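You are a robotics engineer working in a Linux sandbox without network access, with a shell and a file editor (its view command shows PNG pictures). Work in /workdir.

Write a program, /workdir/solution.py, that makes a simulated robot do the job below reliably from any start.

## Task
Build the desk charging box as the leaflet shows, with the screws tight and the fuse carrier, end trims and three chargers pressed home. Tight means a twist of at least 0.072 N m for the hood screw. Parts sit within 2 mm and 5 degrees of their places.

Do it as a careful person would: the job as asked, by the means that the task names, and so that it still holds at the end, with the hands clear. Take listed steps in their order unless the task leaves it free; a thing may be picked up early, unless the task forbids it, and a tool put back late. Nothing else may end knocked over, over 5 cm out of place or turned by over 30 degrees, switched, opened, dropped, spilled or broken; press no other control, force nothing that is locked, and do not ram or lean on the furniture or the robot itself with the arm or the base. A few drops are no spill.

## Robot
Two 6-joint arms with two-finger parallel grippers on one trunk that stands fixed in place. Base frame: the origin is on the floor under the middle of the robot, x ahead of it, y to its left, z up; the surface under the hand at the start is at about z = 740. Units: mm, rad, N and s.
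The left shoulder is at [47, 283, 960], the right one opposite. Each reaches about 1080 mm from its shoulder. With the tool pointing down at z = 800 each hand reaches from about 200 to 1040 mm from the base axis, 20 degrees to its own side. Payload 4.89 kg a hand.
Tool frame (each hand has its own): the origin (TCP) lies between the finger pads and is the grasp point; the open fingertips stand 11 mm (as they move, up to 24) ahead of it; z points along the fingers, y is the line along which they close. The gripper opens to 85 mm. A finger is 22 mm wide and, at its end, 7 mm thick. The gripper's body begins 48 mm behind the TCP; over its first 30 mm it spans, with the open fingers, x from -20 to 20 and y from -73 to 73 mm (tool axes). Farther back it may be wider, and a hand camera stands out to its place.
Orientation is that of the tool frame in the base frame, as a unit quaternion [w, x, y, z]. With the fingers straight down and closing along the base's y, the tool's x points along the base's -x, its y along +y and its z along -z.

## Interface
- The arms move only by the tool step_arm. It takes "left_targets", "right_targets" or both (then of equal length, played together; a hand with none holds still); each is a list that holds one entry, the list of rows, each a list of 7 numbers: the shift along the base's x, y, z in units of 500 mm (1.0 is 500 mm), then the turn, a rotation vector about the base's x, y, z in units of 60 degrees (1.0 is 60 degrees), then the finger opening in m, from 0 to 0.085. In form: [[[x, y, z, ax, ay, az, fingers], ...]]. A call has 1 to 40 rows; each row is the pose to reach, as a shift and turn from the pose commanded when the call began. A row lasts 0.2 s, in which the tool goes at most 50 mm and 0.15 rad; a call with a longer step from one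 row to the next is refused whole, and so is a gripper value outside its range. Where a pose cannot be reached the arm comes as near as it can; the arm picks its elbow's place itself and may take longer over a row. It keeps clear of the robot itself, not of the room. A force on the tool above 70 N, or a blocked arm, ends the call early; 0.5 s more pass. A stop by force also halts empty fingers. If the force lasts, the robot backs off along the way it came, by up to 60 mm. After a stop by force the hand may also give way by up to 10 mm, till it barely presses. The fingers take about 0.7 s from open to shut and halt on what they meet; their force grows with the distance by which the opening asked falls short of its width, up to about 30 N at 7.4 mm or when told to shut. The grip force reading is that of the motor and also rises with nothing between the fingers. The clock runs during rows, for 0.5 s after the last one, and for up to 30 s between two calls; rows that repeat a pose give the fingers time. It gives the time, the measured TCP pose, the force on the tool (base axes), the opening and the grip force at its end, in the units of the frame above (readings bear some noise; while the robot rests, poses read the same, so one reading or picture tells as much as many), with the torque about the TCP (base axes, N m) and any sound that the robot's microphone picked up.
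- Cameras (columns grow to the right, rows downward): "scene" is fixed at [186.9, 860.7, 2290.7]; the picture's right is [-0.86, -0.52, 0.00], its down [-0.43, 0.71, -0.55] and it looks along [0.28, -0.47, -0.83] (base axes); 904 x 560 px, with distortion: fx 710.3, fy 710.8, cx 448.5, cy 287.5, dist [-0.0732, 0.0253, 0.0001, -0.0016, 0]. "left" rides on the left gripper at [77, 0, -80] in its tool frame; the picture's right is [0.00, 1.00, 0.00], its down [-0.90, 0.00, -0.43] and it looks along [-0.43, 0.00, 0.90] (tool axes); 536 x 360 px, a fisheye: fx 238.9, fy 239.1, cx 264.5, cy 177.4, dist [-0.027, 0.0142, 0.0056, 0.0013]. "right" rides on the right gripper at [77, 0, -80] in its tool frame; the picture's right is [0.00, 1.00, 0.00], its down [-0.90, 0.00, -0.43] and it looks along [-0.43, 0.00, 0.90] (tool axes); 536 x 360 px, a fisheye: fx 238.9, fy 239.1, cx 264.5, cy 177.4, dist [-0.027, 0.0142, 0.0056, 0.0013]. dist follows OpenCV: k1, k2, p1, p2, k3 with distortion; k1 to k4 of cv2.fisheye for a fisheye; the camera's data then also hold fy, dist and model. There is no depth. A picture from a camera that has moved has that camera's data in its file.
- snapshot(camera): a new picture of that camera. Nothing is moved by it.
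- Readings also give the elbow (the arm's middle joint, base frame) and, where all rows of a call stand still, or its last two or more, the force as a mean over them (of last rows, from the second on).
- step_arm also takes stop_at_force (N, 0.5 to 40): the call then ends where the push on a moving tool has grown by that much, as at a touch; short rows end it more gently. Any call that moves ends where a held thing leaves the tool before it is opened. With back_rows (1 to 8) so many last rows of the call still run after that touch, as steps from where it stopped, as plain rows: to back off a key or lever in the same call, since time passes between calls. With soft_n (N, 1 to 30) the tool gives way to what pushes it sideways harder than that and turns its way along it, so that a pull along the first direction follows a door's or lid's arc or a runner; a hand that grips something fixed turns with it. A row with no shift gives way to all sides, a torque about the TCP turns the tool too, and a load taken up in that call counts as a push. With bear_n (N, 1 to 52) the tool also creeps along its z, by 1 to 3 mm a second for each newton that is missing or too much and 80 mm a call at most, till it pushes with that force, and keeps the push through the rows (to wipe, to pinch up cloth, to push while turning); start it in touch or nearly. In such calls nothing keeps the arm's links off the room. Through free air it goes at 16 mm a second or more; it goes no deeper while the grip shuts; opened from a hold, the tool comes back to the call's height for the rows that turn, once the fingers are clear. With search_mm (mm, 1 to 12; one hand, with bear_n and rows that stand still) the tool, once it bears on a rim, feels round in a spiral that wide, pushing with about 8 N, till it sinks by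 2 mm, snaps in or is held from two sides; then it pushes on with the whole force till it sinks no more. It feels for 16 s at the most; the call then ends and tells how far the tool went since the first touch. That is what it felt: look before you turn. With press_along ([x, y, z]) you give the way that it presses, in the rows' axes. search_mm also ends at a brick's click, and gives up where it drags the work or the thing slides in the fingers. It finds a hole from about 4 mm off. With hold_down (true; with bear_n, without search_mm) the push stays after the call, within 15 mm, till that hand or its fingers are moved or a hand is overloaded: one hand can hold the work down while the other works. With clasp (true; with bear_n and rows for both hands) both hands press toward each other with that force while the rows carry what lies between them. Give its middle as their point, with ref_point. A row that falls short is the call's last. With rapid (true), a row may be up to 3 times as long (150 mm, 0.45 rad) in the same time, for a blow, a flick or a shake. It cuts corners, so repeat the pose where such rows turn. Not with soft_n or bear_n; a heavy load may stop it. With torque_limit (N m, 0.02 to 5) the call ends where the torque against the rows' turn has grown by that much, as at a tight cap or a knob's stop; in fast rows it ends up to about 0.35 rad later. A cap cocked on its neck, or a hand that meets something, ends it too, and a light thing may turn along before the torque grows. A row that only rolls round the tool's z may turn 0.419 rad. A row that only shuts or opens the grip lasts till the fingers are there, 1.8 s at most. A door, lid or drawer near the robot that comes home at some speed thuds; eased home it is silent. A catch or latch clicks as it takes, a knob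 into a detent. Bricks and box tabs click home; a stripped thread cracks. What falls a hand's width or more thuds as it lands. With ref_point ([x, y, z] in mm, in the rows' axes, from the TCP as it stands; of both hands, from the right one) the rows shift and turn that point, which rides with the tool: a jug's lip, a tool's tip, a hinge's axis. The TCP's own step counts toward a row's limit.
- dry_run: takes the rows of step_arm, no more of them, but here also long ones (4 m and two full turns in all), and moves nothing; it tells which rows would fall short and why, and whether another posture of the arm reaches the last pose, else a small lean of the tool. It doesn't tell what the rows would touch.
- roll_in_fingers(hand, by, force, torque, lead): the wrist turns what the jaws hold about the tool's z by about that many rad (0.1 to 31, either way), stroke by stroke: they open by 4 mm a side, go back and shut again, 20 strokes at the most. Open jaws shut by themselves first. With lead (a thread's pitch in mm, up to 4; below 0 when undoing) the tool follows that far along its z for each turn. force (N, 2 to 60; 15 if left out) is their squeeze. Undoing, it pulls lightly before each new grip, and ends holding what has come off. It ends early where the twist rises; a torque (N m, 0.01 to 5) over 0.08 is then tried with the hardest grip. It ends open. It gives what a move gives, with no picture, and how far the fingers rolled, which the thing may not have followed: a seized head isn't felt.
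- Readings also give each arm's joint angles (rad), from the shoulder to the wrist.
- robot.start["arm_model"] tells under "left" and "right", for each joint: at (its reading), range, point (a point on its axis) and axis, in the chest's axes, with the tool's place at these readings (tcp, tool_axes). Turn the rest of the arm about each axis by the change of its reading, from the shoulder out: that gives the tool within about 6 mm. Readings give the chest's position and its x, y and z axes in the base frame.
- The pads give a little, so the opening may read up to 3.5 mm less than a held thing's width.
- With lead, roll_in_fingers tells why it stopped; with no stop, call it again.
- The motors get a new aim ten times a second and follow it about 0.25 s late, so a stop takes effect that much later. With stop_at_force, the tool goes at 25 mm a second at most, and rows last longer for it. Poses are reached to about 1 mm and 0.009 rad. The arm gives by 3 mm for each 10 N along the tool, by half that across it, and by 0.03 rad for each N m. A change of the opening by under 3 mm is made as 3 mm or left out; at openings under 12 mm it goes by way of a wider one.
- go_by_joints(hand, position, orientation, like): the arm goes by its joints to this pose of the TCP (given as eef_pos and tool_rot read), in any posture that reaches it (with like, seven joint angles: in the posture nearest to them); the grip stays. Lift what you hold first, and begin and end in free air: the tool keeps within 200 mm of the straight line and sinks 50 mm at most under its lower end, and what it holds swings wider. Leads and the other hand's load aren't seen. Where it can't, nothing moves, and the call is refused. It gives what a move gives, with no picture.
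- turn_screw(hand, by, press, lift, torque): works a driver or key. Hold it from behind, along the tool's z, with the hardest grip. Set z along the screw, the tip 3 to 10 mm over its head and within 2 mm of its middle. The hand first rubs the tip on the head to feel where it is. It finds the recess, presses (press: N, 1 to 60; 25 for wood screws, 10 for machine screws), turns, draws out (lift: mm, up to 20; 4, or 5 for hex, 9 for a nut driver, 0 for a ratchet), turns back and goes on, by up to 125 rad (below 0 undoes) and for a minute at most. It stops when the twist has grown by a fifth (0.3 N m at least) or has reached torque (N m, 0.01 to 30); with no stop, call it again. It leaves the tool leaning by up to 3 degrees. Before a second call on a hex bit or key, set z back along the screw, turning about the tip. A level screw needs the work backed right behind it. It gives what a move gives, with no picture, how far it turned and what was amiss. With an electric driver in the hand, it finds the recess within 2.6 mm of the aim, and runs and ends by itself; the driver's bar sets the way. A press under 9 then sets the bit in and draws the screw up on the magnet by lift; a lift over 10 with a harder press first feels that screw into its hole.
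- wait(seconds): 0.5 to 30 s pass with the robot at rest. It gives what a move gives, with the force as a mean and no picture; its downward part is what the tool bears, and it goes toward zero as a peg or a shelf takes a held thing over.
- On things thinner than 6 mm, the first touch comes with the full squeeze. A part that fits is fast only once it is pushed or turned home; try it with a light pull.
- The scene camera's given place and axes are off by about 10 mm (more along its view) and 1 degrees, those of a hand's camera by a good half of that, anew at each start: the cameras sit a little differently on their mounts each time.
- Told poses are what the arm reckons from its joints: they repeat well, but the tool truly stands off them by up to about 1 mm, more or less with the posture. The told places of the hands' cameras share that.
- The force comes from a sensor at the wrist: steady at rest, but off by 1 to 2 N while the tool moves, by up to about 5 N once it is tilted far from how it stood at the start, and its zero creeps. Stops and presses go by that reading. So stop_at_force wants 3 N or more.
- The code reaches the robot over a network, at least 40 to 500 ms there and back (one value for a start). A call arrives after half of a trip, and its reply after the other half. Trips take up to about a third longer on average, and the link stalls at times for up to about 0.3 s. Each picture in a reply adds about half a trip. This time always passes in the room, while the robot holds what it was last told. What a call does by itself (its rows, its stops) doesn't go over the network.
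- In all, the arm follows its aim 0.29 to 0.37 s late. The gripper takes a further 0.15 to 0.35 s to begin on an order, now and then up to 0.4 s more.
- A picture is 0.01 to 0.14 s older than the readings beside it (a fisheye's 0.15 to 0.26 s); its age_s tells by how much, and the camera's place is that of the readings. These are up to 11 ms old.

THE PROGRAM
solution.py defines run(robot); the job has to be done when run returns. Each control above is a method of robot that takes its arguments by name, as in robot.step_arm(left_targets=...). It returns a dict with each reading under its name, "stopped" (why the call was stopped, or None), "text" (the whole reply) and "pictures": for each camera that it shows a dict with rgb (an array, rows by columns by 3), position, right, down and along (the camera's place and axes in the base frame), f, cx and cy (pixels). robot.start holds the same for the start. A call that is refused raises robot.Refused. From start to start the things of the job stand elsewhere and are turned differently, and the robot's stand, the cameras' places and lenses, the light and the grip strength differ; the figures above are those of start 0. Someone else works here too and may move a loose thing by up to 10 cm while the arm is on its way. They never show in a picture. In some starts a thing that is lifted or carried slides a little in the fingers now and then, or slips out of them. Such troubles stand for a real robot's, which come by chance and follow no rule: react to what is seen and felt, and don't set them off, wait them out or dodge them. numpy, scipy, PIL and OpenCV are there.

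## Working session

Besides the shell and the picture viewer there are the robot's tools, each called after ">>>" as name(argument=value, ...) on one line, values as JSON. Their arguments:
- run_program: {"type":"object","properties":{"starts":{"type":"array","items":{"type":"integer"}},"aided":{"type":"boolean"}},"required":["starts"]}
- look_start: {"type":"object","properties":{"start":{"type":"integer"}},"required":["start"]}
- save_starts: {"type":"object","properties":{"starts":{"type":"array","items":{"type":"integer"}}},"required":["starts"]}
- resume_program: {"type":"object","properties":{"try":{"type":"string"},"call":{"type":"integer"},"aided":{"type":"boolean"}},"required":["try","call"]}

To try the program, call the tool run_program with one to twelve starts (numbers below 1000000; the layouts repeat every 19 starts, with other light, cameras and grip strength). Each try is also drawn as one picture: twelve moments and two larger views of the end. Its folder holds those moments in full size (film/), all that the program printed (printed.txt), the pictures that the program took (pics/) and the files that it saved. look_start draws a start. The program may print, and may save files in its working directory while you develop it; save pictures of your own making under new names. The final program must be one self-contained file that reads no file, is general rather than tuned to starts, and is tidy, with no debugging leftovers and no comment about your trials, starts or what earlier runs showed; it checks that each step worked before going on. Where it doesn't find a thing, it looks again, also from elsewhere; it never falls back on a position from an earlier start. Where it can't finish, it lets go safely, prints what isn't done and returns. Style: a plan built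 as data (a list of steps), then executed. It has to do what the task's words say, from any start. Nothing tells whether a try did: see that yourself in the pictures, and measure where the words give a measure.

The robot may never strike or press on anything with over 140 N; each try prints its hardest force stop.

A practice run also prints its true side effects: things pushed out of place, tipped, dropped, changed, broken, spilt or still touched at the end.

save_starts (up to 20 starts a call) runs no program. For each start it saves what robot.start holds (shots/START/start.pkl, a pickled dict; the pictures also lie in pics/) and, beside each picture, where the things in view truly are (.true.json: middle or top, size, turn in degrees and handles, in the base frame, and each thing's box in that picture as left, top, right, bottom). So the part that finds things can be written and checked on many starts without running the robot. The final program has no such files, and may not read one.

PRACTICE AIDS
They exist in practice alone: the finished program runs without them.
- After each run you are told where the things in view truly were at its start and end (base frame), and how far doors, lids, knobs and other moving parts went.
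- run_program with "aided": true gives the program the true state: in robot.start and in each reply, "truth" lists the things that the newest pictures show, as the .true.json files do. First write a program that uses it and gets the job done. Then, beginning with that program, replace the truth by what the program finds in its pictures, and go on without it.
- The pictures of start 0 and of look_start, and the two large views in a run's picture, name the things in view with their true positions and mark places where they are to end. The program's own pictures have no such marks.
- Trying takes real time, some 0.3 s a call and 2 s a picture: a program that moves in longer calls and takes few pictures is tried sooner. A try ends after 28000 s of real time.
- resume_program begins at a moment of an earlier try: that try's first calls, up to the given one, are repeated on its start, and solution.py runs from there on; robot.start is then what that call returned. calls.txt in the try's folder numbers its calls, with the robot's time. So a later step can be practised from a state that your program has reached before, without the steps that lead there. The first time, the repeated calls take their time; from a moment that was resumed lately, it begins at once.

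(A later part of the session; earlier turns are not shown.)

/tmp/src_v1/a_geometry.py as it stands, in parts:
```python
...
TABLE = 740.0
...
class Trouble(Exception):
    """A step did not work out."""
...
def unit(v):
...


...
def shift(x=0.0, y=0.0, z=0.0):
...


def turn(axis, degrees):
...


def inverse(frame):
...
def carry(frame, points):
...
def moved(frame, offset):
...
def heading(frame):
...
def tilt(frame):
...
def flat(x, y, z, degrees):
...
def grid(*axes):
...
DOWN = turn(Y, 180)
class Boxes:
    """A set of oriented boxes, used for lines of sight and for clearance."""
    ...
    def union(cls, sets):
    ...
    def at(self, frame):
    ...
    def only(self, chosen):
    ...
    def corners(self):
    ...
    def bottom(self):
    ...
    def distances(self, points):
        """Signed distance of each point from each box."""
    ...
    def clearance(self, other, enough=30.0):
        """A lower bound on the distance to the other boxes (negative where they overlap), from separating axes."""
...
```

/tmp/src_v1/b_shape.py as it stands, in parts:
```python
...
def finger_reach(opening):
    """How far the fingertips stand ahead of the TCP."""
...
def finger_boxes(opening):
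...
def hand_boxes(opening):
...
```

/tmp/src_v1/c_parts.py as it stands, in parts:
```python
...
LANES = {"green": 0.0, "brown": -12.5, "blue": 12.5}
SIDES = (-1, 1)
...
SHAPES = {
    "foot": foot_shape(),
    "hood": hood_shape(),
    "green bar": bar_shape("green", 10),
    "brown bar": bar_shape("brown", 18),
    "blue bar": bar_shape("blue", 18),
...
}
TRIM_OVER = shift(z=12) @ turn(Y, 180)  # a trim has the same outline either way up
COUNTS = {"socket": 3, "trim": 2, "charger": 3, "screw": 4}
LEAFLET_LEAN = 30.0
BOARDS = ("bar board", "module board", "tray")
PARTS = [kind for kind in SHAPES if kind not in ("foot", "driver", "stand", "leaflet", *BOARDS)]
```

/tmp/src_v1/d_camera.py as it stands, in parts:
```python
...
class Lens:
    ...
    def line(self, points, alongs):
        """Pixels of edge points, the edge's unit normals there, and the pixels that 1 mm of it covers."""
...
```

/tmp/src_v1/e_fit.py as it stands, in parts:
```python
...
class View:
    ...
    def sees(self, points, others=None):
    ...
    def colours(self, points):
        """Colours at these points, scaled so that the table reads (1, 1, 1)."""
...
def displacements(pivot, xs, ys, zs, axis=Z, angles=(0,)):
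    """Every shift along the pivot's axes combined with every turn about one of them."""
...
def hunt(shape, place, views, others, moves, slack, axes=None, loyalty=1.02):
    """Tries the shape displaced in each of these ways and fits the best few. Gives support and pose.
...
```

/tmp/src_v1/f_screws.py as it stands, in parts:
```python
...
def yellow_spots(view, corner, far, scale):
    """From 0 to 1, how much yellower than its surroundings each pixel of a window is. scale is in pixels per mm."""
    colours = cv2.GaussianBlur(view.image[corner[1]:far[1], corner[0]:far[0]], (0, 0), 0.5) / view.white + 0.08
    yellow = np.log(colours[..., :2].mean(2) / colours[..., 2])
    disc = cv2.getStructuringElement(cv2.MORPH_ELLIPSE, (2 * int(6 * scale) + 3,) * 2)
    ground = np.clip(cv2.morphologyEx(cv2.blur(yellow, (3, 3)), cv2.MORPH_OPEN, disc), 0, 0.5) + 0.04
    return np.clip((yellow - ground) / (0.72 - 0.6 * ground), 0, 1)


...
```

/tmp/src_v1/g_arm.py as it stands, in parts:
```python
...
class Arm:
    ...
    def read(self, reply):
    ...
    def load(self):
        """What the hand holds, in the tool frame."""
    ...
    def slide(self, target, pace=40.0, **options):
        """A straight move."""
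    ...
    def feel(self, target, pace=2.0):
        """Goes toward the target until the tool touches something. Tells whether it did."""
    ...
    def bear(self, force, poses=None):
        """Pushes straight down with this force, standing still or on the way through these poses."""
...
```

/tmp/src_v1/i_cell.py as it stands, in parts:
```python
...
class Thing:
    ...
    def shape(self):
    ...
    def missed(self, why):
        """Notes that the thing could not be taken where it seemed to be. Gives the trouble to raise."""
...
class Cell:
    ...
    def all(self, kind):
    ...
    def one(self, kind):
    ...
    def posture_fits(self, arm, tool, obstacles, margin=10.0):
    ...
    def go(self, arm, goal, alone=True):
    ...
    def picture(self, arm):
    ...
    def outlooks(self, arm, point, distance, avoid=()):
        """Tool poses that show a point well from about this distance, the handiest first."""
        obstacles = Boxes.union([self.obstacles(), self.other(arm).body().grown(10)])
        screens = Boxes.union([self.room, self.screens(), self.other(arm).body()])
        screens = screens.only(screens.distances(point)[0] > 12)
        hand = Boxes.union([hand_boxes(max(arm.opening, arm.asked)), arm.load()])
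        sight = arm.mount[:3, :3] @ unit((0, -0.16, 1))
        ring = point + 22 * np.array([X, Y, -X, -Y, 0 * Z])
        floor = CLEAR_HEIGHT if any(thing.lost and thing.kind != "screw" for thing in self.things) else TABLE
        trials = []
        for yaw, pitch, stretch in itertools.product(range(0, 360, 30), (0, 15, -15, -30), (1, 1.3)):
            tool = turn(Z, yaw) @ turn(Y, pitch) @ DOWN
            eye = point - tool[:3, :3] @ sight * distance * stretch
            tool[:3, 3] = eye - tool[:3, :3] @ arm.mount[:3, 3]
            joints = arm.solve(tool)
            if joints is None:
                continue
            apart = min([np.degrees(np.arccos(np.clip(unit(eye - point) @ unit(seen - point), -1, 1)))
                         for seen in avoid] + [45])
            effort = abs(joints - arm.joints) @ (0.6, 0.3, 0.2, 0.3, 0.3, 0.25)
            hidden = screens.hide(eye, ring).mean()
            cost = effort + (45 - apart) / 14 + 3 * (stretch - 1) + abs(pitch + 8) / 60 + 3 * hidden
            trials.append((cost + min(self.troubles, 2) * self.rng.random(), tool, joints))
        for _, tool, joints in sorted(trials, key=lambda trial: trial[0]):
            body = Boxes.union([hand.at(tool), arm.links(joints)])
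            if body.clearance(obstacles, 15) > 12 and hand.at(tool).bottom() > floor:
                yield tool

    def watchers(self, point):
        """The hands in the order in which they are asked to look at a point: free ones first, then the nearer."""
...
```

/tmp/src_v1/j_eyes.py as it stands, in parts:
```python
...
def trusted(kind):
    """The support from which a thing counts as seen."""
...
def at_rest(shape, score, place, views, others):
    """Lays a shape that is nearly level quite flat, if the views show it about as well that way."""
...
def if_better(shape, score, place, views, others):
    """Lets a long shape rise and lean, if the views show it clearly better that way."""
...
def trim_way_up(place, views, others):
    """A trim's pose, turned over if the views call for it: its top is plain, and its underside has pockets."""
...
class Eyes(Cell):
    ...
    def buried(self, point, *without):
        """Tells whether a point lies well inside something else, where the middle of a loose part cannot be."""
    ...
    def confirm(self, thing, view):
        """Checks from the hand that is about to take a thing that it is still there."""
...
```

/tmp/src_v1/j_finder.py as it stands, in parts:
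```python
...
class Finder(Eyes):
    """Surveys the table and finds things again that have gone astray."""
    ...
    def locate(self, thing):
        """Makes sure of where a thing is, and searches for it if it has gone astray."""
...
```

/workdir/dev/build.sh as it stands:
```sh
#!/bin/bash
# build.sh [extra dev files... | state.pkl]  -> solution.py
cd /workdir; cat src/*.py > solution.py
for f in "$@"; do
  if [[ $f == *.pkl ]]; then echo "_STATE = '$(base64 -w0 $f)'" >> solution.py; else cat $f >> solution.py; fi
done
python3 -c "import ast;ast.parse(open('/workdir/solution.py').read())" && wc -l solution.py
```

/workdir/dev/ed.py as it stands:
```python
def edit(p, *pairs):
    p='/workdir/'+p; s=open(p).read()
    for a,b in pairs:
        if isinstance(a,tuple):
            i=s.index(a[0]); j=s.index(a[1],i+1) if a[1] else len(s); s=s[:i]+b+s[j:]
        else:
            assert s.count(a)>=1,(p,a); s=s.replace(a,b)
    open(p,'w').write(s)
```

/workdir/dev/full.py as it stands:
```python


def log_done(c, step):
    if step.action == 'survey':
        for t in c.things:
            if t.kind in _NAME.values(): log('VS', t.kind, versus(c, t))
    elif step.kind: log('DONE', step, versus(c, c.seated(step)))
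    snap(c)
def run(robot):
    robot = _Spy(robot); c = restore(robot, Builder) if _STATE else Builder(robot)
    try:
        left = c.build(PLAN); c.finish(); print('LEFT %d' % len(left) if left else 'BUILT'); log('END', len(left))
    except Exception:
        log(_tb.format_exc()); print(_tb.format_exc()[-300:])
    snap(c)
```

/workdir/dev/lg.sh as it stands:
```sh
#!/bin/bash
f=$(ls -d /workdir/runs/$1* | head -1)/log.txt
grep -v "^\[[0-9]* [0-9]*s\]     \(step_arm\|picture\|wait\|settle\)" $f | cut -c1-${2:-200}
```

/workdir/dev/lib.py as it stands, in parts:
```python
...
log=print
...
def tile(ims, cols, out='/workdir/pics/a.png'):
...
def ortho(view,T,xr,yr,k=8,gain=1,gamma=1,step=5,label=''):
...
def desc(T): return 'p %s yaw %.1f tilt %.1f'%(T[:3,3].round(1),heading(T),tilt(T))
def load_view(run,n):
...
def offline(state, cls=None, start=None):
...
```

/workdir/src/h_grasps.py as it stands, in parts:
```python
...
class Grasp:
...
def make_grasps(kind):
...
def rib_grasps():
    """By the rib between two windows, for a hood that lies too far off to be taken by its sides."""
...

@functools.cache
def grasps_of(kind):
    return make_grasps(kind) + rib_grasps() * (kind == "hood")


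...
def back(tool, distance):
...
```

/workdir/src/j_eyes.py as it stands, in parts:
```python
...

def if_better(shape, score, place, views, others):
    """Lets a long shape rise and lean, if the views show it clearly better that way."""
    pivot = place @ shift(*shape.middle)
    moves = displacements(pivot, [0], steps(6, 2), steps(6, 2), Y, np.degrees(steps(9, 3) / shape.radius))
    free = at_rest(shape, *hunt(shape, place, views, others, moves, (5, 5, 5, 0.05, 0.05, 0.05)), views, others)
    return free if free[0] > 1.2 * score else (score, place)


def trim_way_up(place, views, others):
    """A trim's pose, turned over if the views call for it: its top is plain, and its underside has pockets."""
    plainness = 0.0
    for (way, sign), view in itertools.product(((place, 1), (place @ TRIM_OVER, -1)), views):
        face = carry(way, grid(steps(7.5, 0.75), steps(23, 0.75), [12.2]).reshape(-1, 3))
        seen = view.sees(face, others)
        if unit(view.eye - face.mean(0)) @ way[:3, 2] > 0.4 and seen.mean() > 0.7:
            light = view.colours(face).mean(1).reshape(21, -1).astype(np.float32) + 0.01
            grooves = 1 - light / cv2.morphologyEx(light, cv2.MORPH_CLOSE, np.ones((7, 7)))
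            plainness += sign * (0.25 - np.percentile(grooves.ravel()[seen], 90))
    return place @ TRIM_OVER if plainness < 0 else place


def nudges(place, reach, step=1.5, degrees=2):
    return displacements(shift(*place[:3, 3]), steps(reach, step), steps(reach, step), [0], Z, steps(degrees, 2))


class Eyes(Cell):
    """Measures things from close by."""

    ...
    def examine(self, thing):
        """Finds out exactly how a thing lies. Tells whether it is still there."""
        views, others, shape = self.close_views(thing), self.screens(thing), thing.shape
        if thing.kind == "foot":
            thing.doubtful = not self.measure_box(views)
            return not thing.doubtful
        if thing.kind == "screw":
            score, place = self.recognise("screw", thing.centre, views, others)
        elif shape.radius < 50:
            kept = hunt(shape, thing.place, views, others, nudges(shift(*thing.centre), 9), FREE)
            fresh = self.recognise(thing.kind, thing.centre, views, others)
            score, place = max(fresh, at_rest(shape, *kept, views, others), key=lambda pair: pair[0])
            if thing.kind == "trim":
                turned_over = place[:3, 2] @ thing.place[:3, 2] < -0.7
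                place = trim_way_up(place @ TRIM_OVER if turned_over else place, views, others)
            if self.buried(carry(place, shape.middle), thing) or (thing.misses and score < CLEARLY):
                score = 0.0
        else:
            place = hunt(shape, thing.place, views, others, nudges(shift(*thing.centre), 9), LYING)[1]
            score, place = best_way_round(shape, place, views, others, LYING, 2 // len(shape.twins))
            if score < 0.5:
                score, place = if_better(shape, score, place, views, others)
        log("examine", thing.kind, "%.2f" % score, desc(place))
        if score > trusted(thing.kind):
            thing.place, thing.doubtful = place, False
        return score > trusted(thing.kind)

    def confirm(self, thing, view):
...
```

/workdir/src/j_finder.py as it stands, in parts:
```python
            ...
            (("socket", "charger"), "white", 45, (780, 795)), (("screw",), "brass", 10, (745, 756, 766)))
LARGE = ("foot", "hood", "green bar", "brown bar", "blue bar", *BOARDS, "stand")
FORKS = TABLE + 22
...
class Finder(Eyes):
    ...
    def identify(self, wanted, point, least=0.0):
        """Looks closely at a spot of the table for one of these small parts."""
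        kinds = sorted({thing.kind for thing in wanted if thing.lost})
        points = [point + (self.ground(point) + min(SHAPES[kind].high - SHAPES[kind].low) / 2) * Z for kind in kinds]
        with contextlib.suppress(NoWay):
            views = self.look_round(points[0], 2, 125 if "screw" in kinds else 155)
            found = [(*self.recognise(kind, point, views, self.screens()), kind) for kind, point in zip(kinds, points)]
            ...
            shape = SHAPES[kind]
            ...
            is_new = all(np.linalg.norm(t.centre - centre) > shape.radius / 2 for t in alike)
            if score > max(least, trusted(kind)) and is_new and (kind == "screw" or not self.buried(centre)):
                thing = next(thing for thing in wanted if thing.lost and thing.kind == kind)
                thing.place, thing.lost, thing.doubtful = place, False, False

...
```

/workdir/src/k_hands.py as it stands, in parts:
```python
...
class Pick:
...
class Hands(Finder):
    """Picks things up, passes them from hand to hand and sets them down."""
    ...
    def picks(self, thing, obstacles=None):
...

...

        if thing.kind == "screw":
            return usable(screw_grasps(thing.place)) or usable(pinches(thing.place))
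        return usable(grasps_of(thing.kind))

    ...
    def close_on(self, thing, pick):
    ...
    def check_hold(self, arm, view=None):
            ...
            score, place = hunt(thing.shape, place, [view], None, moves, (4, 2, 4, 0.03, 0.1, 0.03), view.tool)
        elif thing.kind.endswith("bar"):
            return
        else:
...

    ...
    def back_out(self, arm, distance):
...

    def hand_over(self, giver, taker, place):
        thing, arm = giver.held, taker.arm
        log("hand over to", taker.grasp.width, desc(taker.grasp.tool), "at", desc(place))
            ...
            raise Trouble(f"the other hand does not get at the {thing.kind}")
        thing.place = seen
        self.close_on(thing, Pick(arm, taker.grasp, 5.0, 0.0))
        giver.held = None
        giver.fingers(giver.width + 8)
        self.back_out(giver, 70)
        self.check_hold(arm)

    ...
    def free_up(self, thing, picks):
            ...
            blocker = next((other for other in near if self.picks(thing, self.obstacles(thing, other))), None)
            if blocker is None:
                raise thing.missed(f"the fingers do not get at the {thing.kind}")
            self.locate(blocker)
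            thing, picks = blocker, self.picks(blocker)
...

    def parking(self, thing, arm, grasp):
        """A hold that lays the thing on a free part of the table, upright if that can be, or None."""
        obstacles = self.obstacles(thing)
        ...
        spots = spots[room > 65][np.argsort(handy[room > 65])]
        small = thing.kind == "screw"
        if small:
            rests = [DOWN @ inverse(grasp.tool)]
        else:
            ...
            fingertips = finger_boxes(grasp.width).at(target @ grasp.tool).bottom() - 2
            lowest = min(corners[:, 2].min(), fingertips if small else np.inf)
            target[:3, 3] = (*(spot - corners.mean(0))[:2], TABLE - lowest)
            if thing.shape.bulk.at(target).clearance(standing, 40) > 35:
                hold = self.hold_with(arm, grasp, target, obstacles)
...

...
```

View /workdir/pics/a.png

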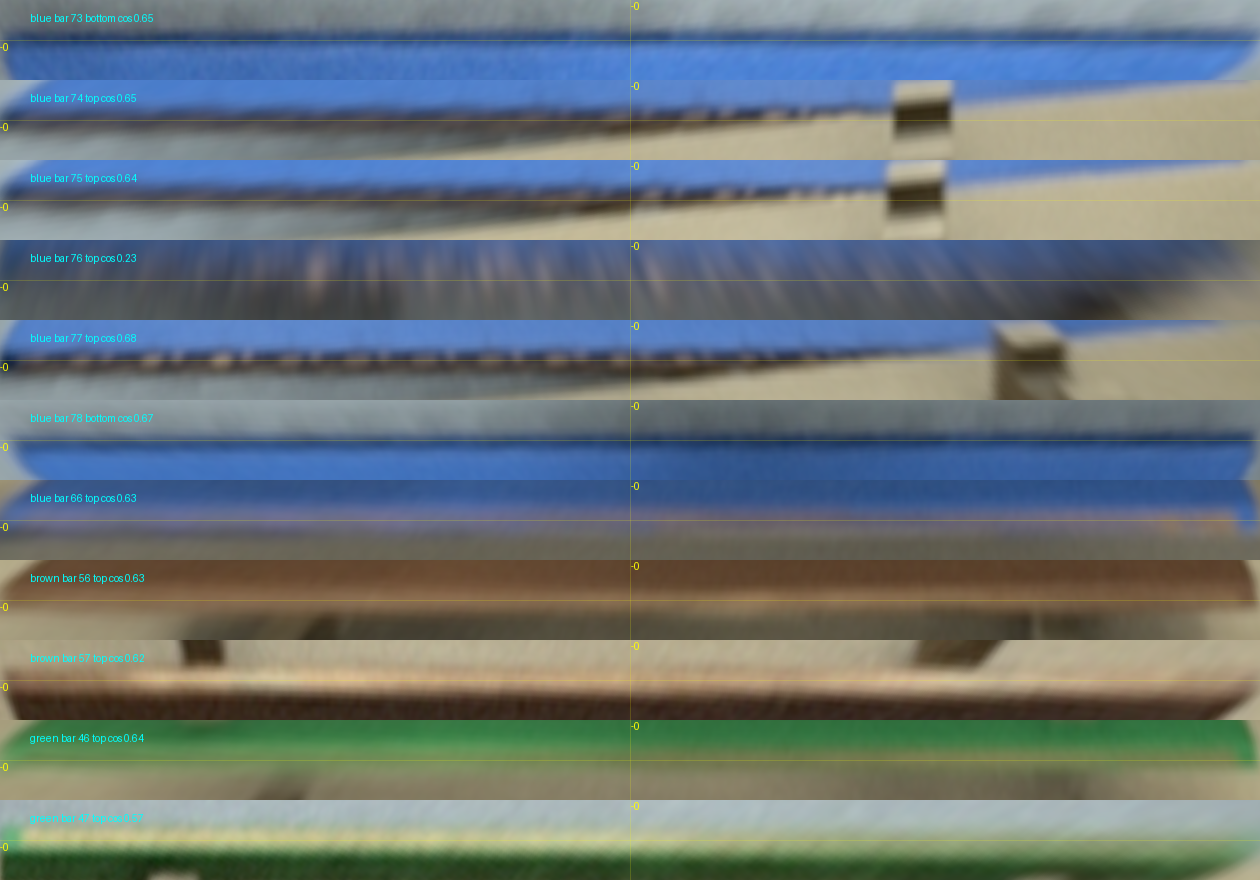

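```bash
cd /workdir && cat > /tmp/dbg.py <<'E'
exec(open('/workdir/dev/lib.py').read())
ims=[]
for run in ('038_start107','038_start108','038_start109','038_start110','038_start111','038_start112','035_start82','035_start85'):
  for kind in ('brown bar','blue bar','green bar'):
    row=[]
    for n in range(40,85):
        v=load_view(run,n); P=[p for k,p in v.d['held'] if k==kind]
        if P: row.append((v,P[0]))
    for v,P in (row[0],row[-1]):
        if kind!='brown bar' and v is row[0][0]: continue
        T=P@shift(z=SHAPES[kind].high[2]); e=carry(inverse(T),v.eye); x=np.sign(e[0])*60
        ims.append(ortho(v,T,(x-35,x+35),(-9,9),k=5,gamma=.8,step=500,label=f'{v.n} {e.round(0)}'))
tile(ims,4)
E
python3 /tmp/dbg.py
```

```text
Traceback (most recent call last):
  File "/tmp/dbg.py", line 9, in <module>
    for v,P in (row[0],row[-1]):
                ~~~^^^
IndexError: list index out of range
```

View /workdir/pics/a.png

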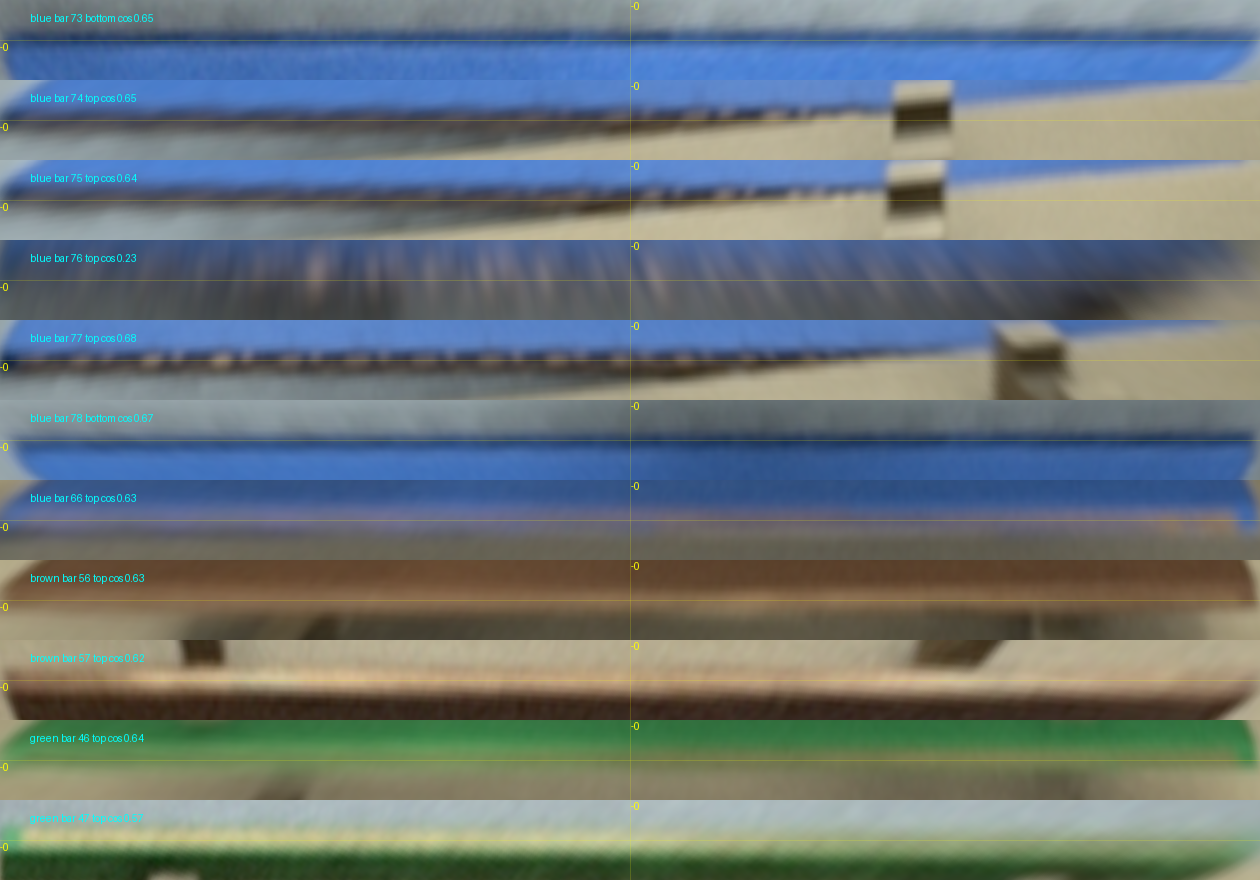

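```bash
cd /workdir && sed -i 's/    for v,P in (row\[0\],row\[-1\]):/    for v,P in (row[0],row[-1]) if row else ():/' /tmp/dbg.py && python3 /tmp/dbg.py
```

```text
(no output)
```

View /workdir/pics/a.png

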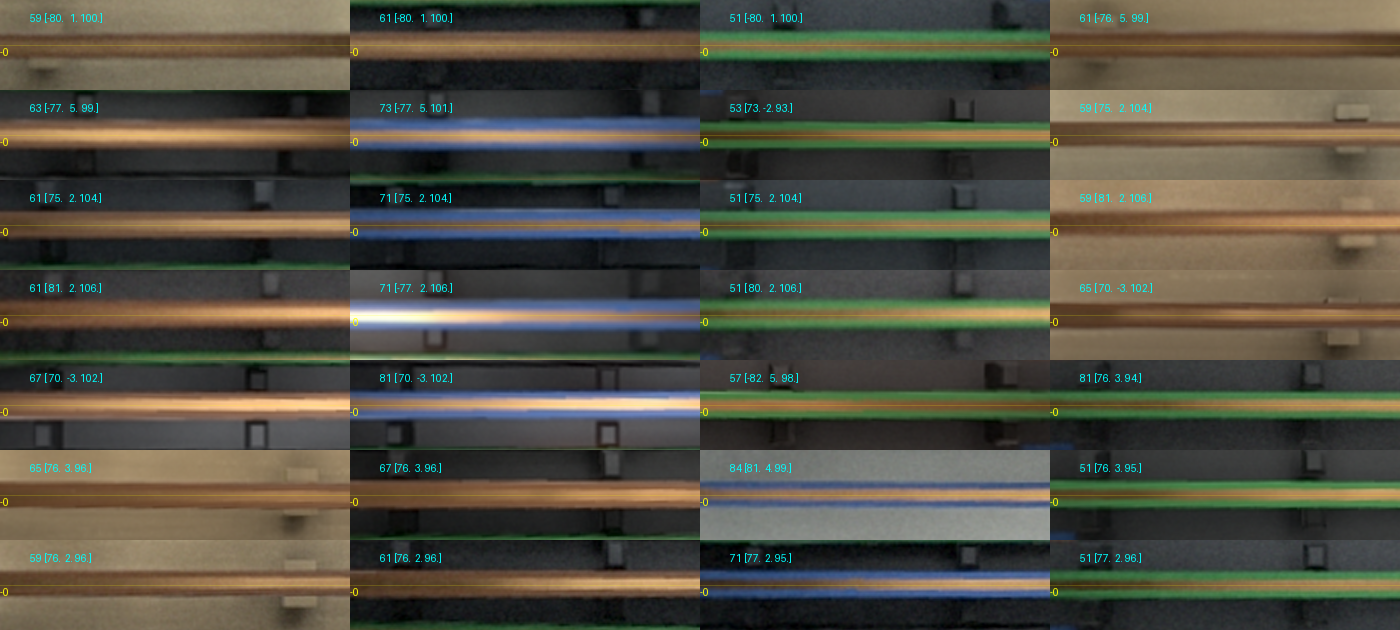

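```bash
cd /workdir && sed -n '/^def steps/,$p;/^def displacements/,/^def hunt/p' src/e_fit.py | awk '!s[$0]++ || $0==""' | head -90; sed -n '/    def scan/,/    def blob/p' src/f_tchart.py
```

```text
def displacements(pivot, xs, ys, zs, axis=Z, angles=(0,)):
    """Every shift along the pivot's axes combined with every turn about one of them."""
    moves = np.repeat([turn(axis, angle) for angle in angles], len(xs) * len(ys) * len(zs), axis=0)
    moves[:, :3, 3] = np.tile(grid(xs, ys, zs).reshape(-1, 3), (len(angles), 1))
    return pivot @ moves @ inverse(pivot)


def steps(reach, step):
    return np.arange(-int(reach / step), int(reach / step) + 1) * step




def hunt(shape, place, views, others, moves, slack, axes=None, loyalty=1.02):
    """Tries the shape displaced in each of these ways and fits the best few. Gives support and pose.

    A displaced fit wins only if its support is greater by the factor loyalty.
    """
    lines, length, tints, area = np.zeros(len(moves)), 5.0, np.zeros(len(moves)), 1.0
    for view in views:
        edges, skin = Edges(shape, place, view, others, 2), facing_skin(shape, place, view, others)
        if len(edges.points) < 5 or not len(skin):
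            continue
        chosen = slice(None, None, len(edges.points) // 300 + 1)
        skin = skin[np.random.default_rng(0).permutation(len(skin))[:300]]
        points = carry(place, np.r_[edges.points[chosen], shape.skin[skin]])
        nearest = points[np.argsort(np.linalg.norm(points - view.eye, axis=1))[len(points) // 4]]
        travel = np.ptp(moves[:, :3, :3] @ nearest + moves[:, :3, 3], axis=0).max()
        piece = Patch(view, nearest, 2 * shape.radius + travel, shape.colours)
        into = (view.into @ moves).astype(np.float32)
        pixels = view.lens.project(points.astype(np.float32) @ into[:, :3, :3].transpose(0, 2, 1)
                                   + into[:, None, :3, 3])
        layers = np.round(np.arctan2(*edges.normals[chosen].T[::-1]) * 8 / np.pi).astype(int) % 8
        weights = np.bincount(shape.tints[skin])[shape.tints[skin]] ** -0.5
        lines += piece.look_up(piece.edge_maps(), layers, pixels[:, :len(layers)]) @ edges.weight[chosen]
        tints += piece.look_up(np.stack(piece.likeness), shape.tints[skin], pixels[:, len(layers):]) @ weights
        length, area = length + edges.weight[chosen].sum(), area + weights.sum()
    trials = []
    for index in np.argsort(-lines * tints)[:40]:
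        if len(trials) < 3 and all(max(gap(moves[index] @ place, other)) > 3 for other in trials):
            trials.append(moves[index] @ place)
    trials = [refine(shape, trial, views, others, slack, axes, (3, 2, 1.5)) for trial in [place, *trials]]
    scores = [support(shape, trial, views, others) for trial in trials]
    best = int(np.argmax(np.array(scores) * np.r_[loyalty, np.ones(len(scores) - 1)]))
    return scores[best], trials[best]


def dark_spot(place, radius, views, others, reach=3.5):
    """The middle of a round hole near the origin of a pose, in its xy plane; None if it does not show."""
    offsets = steps(reach + radius + 2, 0.2)
    plane = grid(offsets, offsets, [0])[:, :, 0]
    distance = np.linalg.norm(grid(*[steps(radius + 2, 0.2)] * 2), axis=2)
    disc, ring = (mask.astype(np.float32)
                  for mask in (distance < radius, (distance > radius) & (distance < radius + 2)))
    contrast, count = 0.0, 1e-6
        points = carry(place, plane.reshape(-1, 3))
        seen = view.sees(points + 0.3 * place[:3, 2], others).reshape(plane.shape[:2]).astype(np.float32)
        light = view.colours(points).mean(1).reshape(seen.shape)
        if seen.mean() > 0.5:
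            dark = np.maximum(1 - light / np.median(light[seen > 0]), 0) * seen
            inner, outer = (cv2.matchTemplate(dark, mask, cv2.TM_CCORR)
                            / (cv2.matchTemplate(seen, mask, cv2.TM_CCORR) + 60) for mask in (disc, ring))
            contrast, count = contrast + inner - outer, count + 1
    if np.max(contrast) / count < 0.3:
        return None
    best = np.array(np.unravel_index(contrast.argmax(), contrast.shape))
    return carry(place, (*(best - (len(contrast) - 1) / 2) * 0.2, 0))


def box_frames(normals, weights, count):
    """The likeliest sets of three square directions for edges that lie in the given planes."""
    normals, weights = normals[weights > 0.05], weights[weights > 0.05]
    stride = len(weights) // 1500 + 1
    normals, weights = normals[::stride].astype(np.float32), weights[::stride].astype(np.float32)

    def votes(directions):
        return np.exp(-(directions.astype(np.float32) @ normals.T / 0.06) ** 2)

    def polish(frame):
        for _ in range(6):
            along = normals @ frame
            axis = abs(along).argmin(1)
            miss = along[np.arange(len(axis)), axis]
            rows, trust = np.cross(frame.T[axis], normals), weights * np.exp(-(miss / 0.08) ** 2)
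            step = np.linalg.solve(rows.T @ (rows * trust[:, None]) + 0.3 * np.eye(3), -rows.T @ (trust * miss))
            frame = Rotation.from_rotvec(step).as_matrix() @ frame
        return frame, votes(frame.T).max(0) @ weights

    directions = sphere_points(2500)
    tally = votes(directions) @ weights
    def scan(self, shape, rest, allowed=1.0):
        """Slides and turns a large shape, resting in this way, over the chart. Gives the best score and its pose."""
        shape = Shape(shape.recipe[0], twins=shape.twins[1:], spacing=shape.spacing)
        skin, points, alongs = carry(rest, shape.skin), carry(rest, shape.points), shape.alongs @ rest[:3, :3].T
        up = shape.normals @ rest[2, :3] > 0.9
        heights, counts = np.unique(skin[up, 2].round(), return_counts=True)
        height = heights[counts.argmax()]
        up &= abs(skin[:, 2] - height) < 1
        rim = (abs(points[:, 2] - height) < 1) & (abs(alongs[:, 2]) < 0.1) & (shape.marks > 0.5)
        colour = np.bincount(shape.tints[up]).argmax()
        tint = self.tint(height, shape.colours[colour])
        lines = self.blend(height, lambda view, pixels: edge_field(sample(view.image, pixels)))
        maps = [cv2.GaussianBlur(layer.astype(np.float32), (0, 0), 0.8) for layer in (lines.real, lines.imag)]
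        half, best = int(np.hypot(*points[:, :2].T).max() / self.cell) + 2, (-1.0, None)

        def matched(image, where, weights):
            kernel = np.zeros((2 * half + 1,) * 2, np.float32)
            np.add.at(kernel, tuple((np.round(where[:, :2] / self.cell).astype(int) + half).T), weights / len(where))
            return cv2.filter2D(image, -1, kernel, borderType=cv2.BORDER_CONSTANT)

        for yaw in np.arange(0, 360 / len(shape.twins), min(6.0, 400 / shape.radius)):
            spin = turn(Z, yaw)
            across = -(carry(spin, alongs[rim]) @ (1, 1j, 0)) ** 2
            score = sum(matched(image, carry(spin, points[rim]), part)
                        for image, part in zip(maps, (across.real, across.imag)))
            score *= matched(tint, carry(spin, skin[up & (shape.tints == colour)]), 1.0) * allowed
            if score.max() > best[0]:
                best = score.max(), flat(*self.plane.reshape(-1, 3)[score.argmax()], heading(self.frame) + yaw) @ rest
        return best

    def blob(self, colour, size, heights, tried):
```

```bash
cd /workdir && python3 - <<'E'
exec(open('/workdir/dev/ed.py').read())
edit('src/i_cell.py',("        hand = Boxes.union([hand_boxes(max(arm.opening, arm.asked)), arm.load()])\n",
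"        hand = Boxes.union([hand_boxes(max(arm.opening, arm.asked)), finger_boxes(0), arm.load()])\n"))
edit('src/f_screws.py',('''    return np.clip((yellow - ground) / (0.72 - 0.6 * ground), 0, 1)
''','''    not_red = np.clip((colours[..., 1] / colours[..., 0] - 0.5) / 0.1, 0, 1)
    return np.clip((yellow - ground) / (0.72 - 0.6 * ground), 0, 1) * not_red
'''))
edit('src/j_finder.py',('''            if score > max(least, trusted(kind)) and is_new and (kind == "screw" or not self.buried(centre)):
''','''            exposed = carry(place, 14 * Z) if kind == "screw" else centre
            if score > max(least, trusted(kind)) and is_new and not self.buried(exposed):
'''))
edit('src/h_grasps.py',('''@functools.cache
def grasps_of(kind):
    return make_grasps(kind) + rib_grasps() * (kind == "hood")
''','''def edge_grasps(kind):
    """By its two edges, for a bar that lies flat."""
    width = SHAPES[kind].high[2]
    pads = shift(z=finger_reach(width) - 0.7) @ DOWN
    return [Grasp(shift(x, 0, width / 2) @ turn(X, roll) @ turn(Z, yaw) @ pads, width, 1.5 + abs(x) / 50, grounded=True)
            for x in steps(70, 35) for roll in (90, -90) for yaw in (0, 180)]


@functools.cache
def grasps_of(kind):
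    return make_grasps(kind) + (rib_grasps() if kind == "hood" else edge_grasps(kind) if kind in BARS else [])
'''))
edit('src/c_parts.py',('''BOARDS = ("bar board", "module board", "tray")
''','''BARS = tuple(colour + " bar" for colour in LANES)
BOARDS = ("bar board", "module board", "tray")
'''),
('''TRIM_OVER = shift(z=12) @ turn(Y, 180)  # a trim has the same outline either way up
''',''),
('''PARTS = [kind for kind in SHAPES if kind not in ("foot", "driver", "stand", "leaflet", *BOARDS)]
''','''PARTS = [kind for kind in SHAPES if kind not in ("foot", "driver", "stand", "leaflet", *BOARDS)]


def upside_down(kind):
    """The half turn after which a trim or a bar has the same outline as before."""
    return shift(z=SHAPES[kind].high[2]) @ turn(Y, 180)


TRIM_OVER = upside_down("trim")
'''))
edit('src/j_finder.py',('LARGE = ("foot", "hood", "green bar", "brown bar", "blue bar", *BOARDS, "stand")','LARGE = ("foot", "hood", *BARS, *BOARDS, "stand")'))
edit('src/j_eyes.py',(('def if_better(','def trim_way_up('),'''def if_better(shape, score, place, views, others):
    """Lets a long shape rise, lean and roll, if the views show it clearly better that way."""
    free, leans = (score, place), np.degrees(steps(9, 3) / shape.radius)
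    for axis, angles in ((Y, leans), (X, steps(45, 15)), (Y, leans)):
        pivot = flat(*carry(free[1], shape.middle), heading(free[1]))
        moves = displacements(pivot, [0], steps(6, 2), steps(6, 2), axis, angles)
        free = hunt(shape, free[1], views, others, moves, (5, 5, 5, 0.05, 0.05, 0.05), loyalty=1.1)
    free = at_rest(shape, *free, views, others)
    return free if free[0] > 1.2 * score else (score, place)


def copper_line(shape, place, view):
    """How many times redder than its rims the middle of a bar's top edge shows, where the ground behind is light."""
    across, ridges = steps(7, 0.25), []
    for start in np.arange(-115, 100, 10):
        face = carry(place, grid(start + np.arange(20), across, [shape.high[2]]).reshape(-1, 3))
        if view.sees(face).all() and np.linalg.norm(face.mean(0) - view.eye) < 150:
            red = view.colours(face)[:, 0].reshape(20, -1).mean(0) + 0.02
            for middle in steps(1.5, 0.25):
                aside = across - middle
                rims = max(red[abs(aside - 1.9 * side) < 0.6].min() for side in SIDES)
                if rims < 0.85 * min(red[0], red[-1]):
                    ridges.append(red[abs(aside) < 0.6].mean() / rims)
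    return max(ridges, default=np.inf)


'''),
('''        if score > trusted(thing.kind):
            thing.place, thing.doubtful = place, False
        return score > trusted(thing.kind)
''','''        seen = score > trusted(thing.kind) * (0.9 ** self.troubles if thing.kind in BARS else 1)
        if seen:
            thing.place, thing.doubtful = place, False
        return seen
'''),
('''        if thing.kind.endswith("bar"):''','''        if thing.kind in BARS:'''))
edit('src/k_hands.py',('''        elif thing.kind.endswith("bar"):''','''        elif thing.kind in BARS:'''),
('''        thing.place = seen
        self.close_on(thing, Pick(arm, taker.grasp, 5.0, 0.0))
''','''        thing.place = seen
        if thing.kind in BARS and tilt(giver.grip) < 135:
            self.check_way_up(giver, arm, taker.grasp)
        self.close_on(thing, Pick(arm, taker.grasp, 5.0, 0.0))
'''),
('''    def hand_over(self, giver, taker, place):
''','''    def check_way_up(self, giver, arm, grasp):
        """Makes sure that a bar which has lain flat is held out with its copper edge toward the other hand."""
        bar = giver.held
        arm.slide(back(bar.place @ grasp.tool, grasp.tool[2, 3] * 0 + 20), pace=10)
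        ridge = copper_line(bar.shape, bar.place, self.picture(arm))
        log("  copper %.2f" % ridge)
        if ridge < 1 + 0.2 * 0.9 ** self.troubles:
            giver.grip = upside_down(bar.kind) @ giver.grip
            self.back_out(arm, 45)
            raise Trouble(f"the {bar.kind} is the wrong way up")

    def hand_over(self, giver, taker, place):
'''.replace("grasp.tool[2, 3] * 0 + 20","25")),
('''            if blocker is None:
                raise thing.missed(f"the fingers do not get at the {thing.kind}")
''','''            if blocker is None:
                return self.drag(thing)
'''),
('''    def parking(self, thing, arm, grasp):
''','''    def ways_out(self, thing):
        """Straight ways along the table that take a thing's middle farther from what stands round it, best first."""
        obstacles, bulk = self.obstacles(thing), thing.shape.bulk.at(thing.place)
        walls = obstacles.only(obstacles.corners()[..., 2].max(1) > bulk.bottom() + 4)
        least, (frame, xs, ys) = min(bulk.clearance(walls), 2) - 1, self.table

        def room(way):
            return min(walls.distances(thing.centre + way).min(), 50) - np.linalg.norm(way) / 20

        def is_open(way):
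            x, y, _ = carry(inverse(frame), thing.centre + way)
            return (xs[0] + 50 < x < xs[1] and ys[0] < y < ys[1] - 50
                    and all(bulk.at(shift(*way * share)).clearance(walls) > least for share in np.linspace(0.1, 1, 10)))

        ways = [length * turn(Z, heading(thing.place) + yaw)[:3, 0]
                for length in (10, 20, 40, 80, 160, 240) for yaw in range(0, 360, 15)]
        return [way for way in sorted(ways, key=room, reverse=True) if room(way) > room(0 * X) + 2 and is_open(way)]

    def drag(self, thing):
        """Draws a thing that the fingers cannot get round into the open, with the shut fingertips on its top."""
        obstacles, above = self.obstacles(thing), thing.centre + np.arange(40)[:, None] * Z
        top = above[thing.shape.bulk.at(thing.place).distances(above).min(1) < 0.5][-1]
        for way, ahead, yaw in itertools.product(self.ways_out(thing)[:12], (0, 4), range(0, 360, 30)):
            start = flat(*top + ahead * unit(way) + finger_reach(0) * Z, heading(thing.place) + yaw) @ DOWN
            tools = [moved(start, 30 * Z), *[moved(start, way * share) for share in np.linspace(0, 1, 8)]]
            if all(hand_boxes(0).at(tool).clearance(obstacles, 5) > 1.5 for tool in tools):
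                for arm in self.watchers(top):
                    if all(self.posture_fits(arm, tool, obstacles) for tool in tools):
                        return self.draw_along(thing, arm, start, way)
        raise thing.missed(f"the fingers do not get at the {thing.kind}")

    def draw_along(self, thing, arm, start, way):
        log("drag", thing.kind, arm.name, way.round(1), desc(start))
        arm.asked, thing.doubtful = 0.0, True
        self.go(arm, moved(start, 30 * Z))
        self.confirm(thing, self.picture(arm))
        if arm.feel(moved(start, -6 * Z)) and abs(arm.above(start)) < 6:
            end = moved(arm.tool, way)
            arm.bear(8, [arm.tool, *arm.line(arm.tool, end, 4 + np.linalg.norm(way) / 20), end])
            thing.place = moved(thing.place, way)
        self.back_out(arm, 40)

    def parking(self, thing, arm, grasp):
'''),
('''        small = thing.kind == "screw"
        if small:
''','''        if thing.kind == "screw":
'''),
('''            lowest = min(corners[:, 2].min(), fingertips if small else np.inf)
            target[:3, 3] = (*(spot - corners.mean(0))[:2], TABLE - lowest)
''','''            target[:3, 3] = (*(spot - corners.mean(0))[:2], TABLE - min(corners[:, 2].min(), fingertips))
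'''))
E
cat > /tmp/dbg.py <<'E'
exec(open('/workdir/dev/lib.py').read())
c=offline('runs/038_start107/state_0279.pkl', Builder)
b=c.one('blue bar'); P=b.place; print(desc(P))
for dx in (0,-5,-10,-20,-30):
    b.place=moved(P,dx*X); pk=c.picks(b); print(dx,len(pk),[(p.arm.name,p.grasp.width,p.grasp.tool[:3,3].round(1),round(tilt(b.place@p.grasp.tool)),p.play) for p in pk[:3]], [w.round() for w in c.ways_out(b)[:3]])
for run in ('038_start107','038_start108','038_start109','038_start110','038_start111','038_start112','038_start113','038_start99','035_start82','035_start85','035_start86','035_start87'):
  o=[]
  for kind in BARS:
    for n in range(40,85):
        v=load_view(run,n); P=[p for k,p in v.d['held'] if k==kind]
        if P: o.append('%s %.2f'%(kind[:5],copper_line(SHAPES[kind],P[0],v))); break
  print(run,*o)
E
python3 /tmp/dbg.py
```

```text
p [649.8  17.9 742.5] yaw 84.3 tilt 90.0
0 4 [('right', np.float64(18.0), array([-70. ,  23.7,   9. ]), 180, 3.0), ('left', np.float64(18.0), array([-70. ,  23.7,   9. ]), 180, 3.0), ('left', np.float64(18.0), array([-70. ,  23.7,   9. ]), 180, 3.0)] [array([-28., -75.,   0.]), array([-23., -32.,   0.]), array([-20.,  -3.,   0.])]
-5 8 [('right', np.float64(18.0), array([-35. ,  23.7,   9. ]), 180, 4.5), ('left', np.float64(18.0), array([-35. ,  23.7,   9. ]), 180, 4.5), ('left', np.float64(18.0), array([-35. ,  23.7,   9. ]), 180, 4.5)] [array([-28., -75.,   0.]), array([-15., -13.,   0.]), array([-14., -37.,   0.])]
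-10 16 [('right', np.float64(18.0), array([ 0. , 23.7,  9. ]), 180, 4.5), ('left', np.float64(18.0), array([ 0. , 23.7,  9. ]), 180, 4.5), ('left', np.float64(18.0), array([ 0. , 23.7,  9. ]), 180, 4.5)] [array([-14., -37.,   0.]), array([-12., -16.,   0.]), array([-9., -4.,  0.])]
-20 20 [('right', np.float64(18.0), array([ 0. , 23.7,  9. ]), 180, 7.0), ('left', np.float64(18.0), array([ 0. , 23.7,  9. ]), 180, 7.0), ('left', np.float64(18.0), array([ 0. , 23.7,  9. ]), 180, 7.0)] [array([ -8., -80.,   0.]), array([ -4., -40.,   0.])]
-30 16 [('right', np.float64(18.0), array([ 0. , 23.7,  9. ]), 180, 7.0), ('left', np.float64(18.0), array([ 0. , 23.7,  9. ]), 180, 7.0), ('left', np.float64(18.0), array([ 0. , 23.7,  9. ]), 180, 7.0)] [array([  6., -39.,   0.]), array([  8., -18.,   0.]), array([ 9., -4.,  0.])]
038_start107 green 1.65 brown 1.30 blue  1.96
038_start108 green 2.08 brown 1.24 blue  1.94
038_start109 green 1.84 brown 1.43 blue  2.01
038_start110 green 1.76 brown 1.04 blue  1.92
038_start111 green 1.98 brown 1.48 blue  2.38
038_start112 green 2.42
038_start113 green 2.28 brown 1.40 blue  2.14
038_start99 green 2.37 brown 1.70 blue  2.46
035_start82 green 2.44 brown 1.11 blue  2.52
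035_start85 green 2.13 brown 1.28 blue  2.53
035_start86 green 2.25
035_start87
```

```bash
cd /workdir && python3 - <<'E'
exec(open('/workdir/dev/ed.py').read())
edit('src/k_hands.py',('''            return min(walls.distances(thing.centre + way).min(), 50) - np.linalg.norm(way) / 20
''','''            return min(walls.distances(thing.centre + way).min(), enough) - np.linalg.norm(way) / 20
'''),
('''        least, (frame, xs, ys) = min(bulk.clearance(walls), 2) - 1, self.table
''','''        least, enough = min(bulk.clearance(walls), 2) - 1, 26 + max((thing.shape.high - thing.shape.low)[1:]) / 2
        frame, xs, ys = self.table
'''))
E
echo "PLAN = PLAN[:7]" > dev/bars_only.py
cat > dev/force_drag.py <<'E'
_picks0 = Hands.picks; _dragged = []
_loc = Finder.locate
def _fetch(self, thing, holds, _f=Hands.fetch):
    if not _dragged:
        _dragged.append(1); self.locate(thing); self.drag(thing); self.locate(thing)
        thing.place = thing.place @ upside_down(thing.kind)
    return _f(self, thing, holds)
Hands.fetch = _fetch
E
dev/build.sh dev/hooks.py dev/full.py dev/bars_only.py dev/force_drag.py runs/038_start107/state_0279.pkl; tail -3 runs/038_start107/calls.txt
```

```text
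3074 solution.py
277 706.6 s step_arm
278 706.8 s snapshot
279 712.7 s step_arm
```

>>> resume_program(try="038_start107", call=279, aided=true)

```text
start 107: the program ran to its end; ended at 964 s after 107 calls; force stops 0; side effects: none; picture: runs/039_start107/film.png
truly, at the start (base frame, mm): charging box foot middle [556.0, -12.0, 762.0], turned 76.0 degrees; green busbar middle [697.0, -15.0, 767.0], turned -90.0 degrees; brown busbar middle [733.0, -15.0, 771.0], turned -90.0 degrees; blue busbar middle [769.0, -15.0, 771.0], turned -90.0 degrees; fuse block middle [575.0, 418.0, 765.0], turned 2.0 degrees; switch module middle [678.0, 399.0, 774.0], turned 83.0 degrees; socket module middle [796.0, 404.0, 772.0], turned -59.0 degrees; socket module middle [721.0, 276.0, 772.0], turned -15.0 degrees; socket module middle [782.0, 249.0, 772.0], turned -95.0 degrees; usb module middle [643.0, 244.0, 772.0], turned 17.0 degrees; window hood middle [833.0, -15.0, 775.0], turned -90.0 degrees; fuse carrier middle [557.0, 245.0, 758.0], turned -116.0 degrees; hood screw middle [772.0, -240.0, 743.0], turned 153.0 degrees; hood screw middle [619.0, -276.0, 756.0], turned 72.0 degrees; end trim middle [658.0, -276.0, 758.0], turned 157.0 degrees; end trim middle [647.0, -395.0, 758.0], turned 0.0 degrees
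truly, at the end (base frame, mm): charging box foot middle [556.0, -12.0, 762.0], turned 76.0 degrees; green busbar middle [564.0, 21.0, 753.0], turned -104.0 degrees; brown busbar middle [576.0, 18.0, 757.0], turned -104.0 degrees; blue busbar middle [552.0, 23.0, 757.0], turned -104.0 degrees; fuse block middle [575.0, 418.0, 765.0], turned 2.0 degrees; switch module middle [678.0, 399.0, 774.0], turned 83.0 degrees; socket module middle [796.0, 404.0, 772.0], turned -59.0 degrees; socket module middle [721.0, 276.0, 772.0], turned -15.0 degrees; socket module middle [782.0, 249.0, 772.0], turned -95.0 degrees; usb module middle [643.0, 244.0, 772.0], turned 17.0 degrees; window hood middle [833.0, -15.0, 775.0], turned -90.0 degrees; fuse carrier middle [557.0, 245.0, 758.0], turned -116.0 degrees; hood screw middle [772.0, -240.0, 743.0], turned 153.0 degrees; hood screw middle [619.0, -276.0, 756.0], turned 72.0 degrees; hood screw middle [590.0, -348.0, 760.0], turned -90.0 degrees; end trim middle [658.0, -276.0, 758.0], turned 157.0 degrees
fit blue bar: the blue bar is the wrong way up
BUILT
```

```bash
cd /workdir && dev/lg.sh 039_start107 150 | grep -v "large\|snap" | head -48; grep -A7 "] drag" runs/039_start107/log.txt | cut -c1-170 | tail -5; python3 - <<'E'
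exec(open('/workdir/dev/lib.py').read())
import re
L=open('runs/039_start107/log.txt').read().split('\n')
ns=[int(L[i-1].split()[3]) for i,l in enumerate(L) if 'copper' in l]
ims=[]
for n in ns: ims+= [load_view('039_start107',n).picture['rgb']]
tile(ims,2)
E
```

```text
[279 266s] STEP fit blue bar (34, 12.5, 8.0) 0
[279 267s] searching blue bar
[290 304s] examine blue bar 0.61 [649.5  18.6 742.5] y84.7 t90.0
[290 304s] drag blue bar left [-16.3  11.6   0. ] [658.4  17.8 769.7] y-95.3 t180.0
[293 309s]   confirm 0.73 [-0.    1.03  0.03] [ 0.   0.  -0.1]
[301 321s] examine blue bar 0.54 [634.3  27.9 743.5] y85.5 t90.0
[301 322s] take blue bar left 18.0 [35.  23.7  9. ] y-180.0 t90.0 7.0
[303 324s]   confirm 0.79 [0.04 2.29 0.04] [-0.  -0.   0.8]
[309 330s] hand over to 5.0 [ 0.   0.  36.4] y-0.0 t180.0 at [492.4   5.2 925.7] y-55.7 t61.6
[315 340s]   taker sees 0.45 [ 0.61 -2.64 -1.12] [-0.1  0.5  0.3]
[317 342s]   copper 0.72
[318 343s] TROUBLE fit blue bar the blue bar is the wrong way up
[318 343s] STEP fit blue bar (34, 12.5, 8.0) 1
[319 344s] set aside blue bar [453.9 329.5 749.5] y-90.0 t90.0
[332 364s] examine blue bar 0.70 [453.5 327.7 742.5] y-89.7 t90.0
[332 365s] take blue bar right 18.0 [-35.   23.7   9. ] y-0.0 t90.0 7.0
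[336 370s]   confirm 0.81 [ 0.   -0.68  0.01] [-0.  -0.   0.1]
[342 376s] hand over to 5.0 [ 0.   0.  36.4] y-0.0 t180.0 at [480.   -1.7 924. ] y112.9 t47.9
[349 387s]   taker sees 0.63 [ 0.02 -0.2   0.82] [0.7 0.2 0.1]
[351 389s]   copper 1.34
[360 400s]   box 0.55 [-0.1  -0.16 -0.02] [0.  0.  0.1]
[364 405s]   box 0.54 [ 0.22  0.   -0.01] [ 0.  0. -0.]
[368 410s]   touch [0.2 0.  0.9]
[369 412s]   bear [ 0.4 -0.1  0.8] [-1.3  1.   7.4]
[375 419s]   box 0.60 [ 0.19 -0.27 -0.04] [ 0. -0. -0.]
[375 419s] SEAT blue bar 0.62 at seat 0.59 [-0.35 -0.34 -0.14] [-0.4 -0.  -0.1]
[375 419s] DONE fit blue bar d[ 0.2  0.8 -0.4] yaw -0 tilt 0/0
[375 419s] STEP press blue bar (34, 12.5, 8.0) 0
[377 422s]   box 0.60 [-0.18 -0.28  0.01] [ 0. -0. -0.]
[379 424s]   press touch [-0.   0.6 -0.1]
[379 424s] PRESSED blue bar True -0.1
[382 428s]   box 0.55 [ 0.18  0.11 -0.01] [0. 0. 0.]
[384 430s]   press touch [ 0.1 -0.8 -0.3]
[384 430s] PRESSED blue bar True -0.3
[385 431s] DONE press blue bar d[ 0.4  0.8 -0.4] yaw -0 tilt 0/0
[386 433s] END 0
[293 309s]     picture 5 left
[293 309s]   confirm 0.73 [-0.    1.03  0.03] [ 0.   0.  -0.1]
[294 312s]     step_arm 20 {'stop_at_force': 5} l [658.7, 17.7, 768.5] F[0.5, 0.3, 0.7] M[-0.03, 0.07, -0.01] w0.0 g32.2 t 770.1 STOP stopped in row 20 (left hand): the f
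[295 313s]     step_arm 7 {'bear_n': 8, 'press_along': [0, 0, -1]} l [643.2, 28.8, 768.5] F[2.4, -1.9, 7.7] M[0.02, 0.04, 0.0] w0.0 g31.9 t 772.3  
[296 314s]     step_arm 4  l [642.3, 29.9, 804.6] F[0.3, 0.4, -0.8] M[-0.03, 0.03, -0.02] w0.0 g33.4 t 774.0  
```

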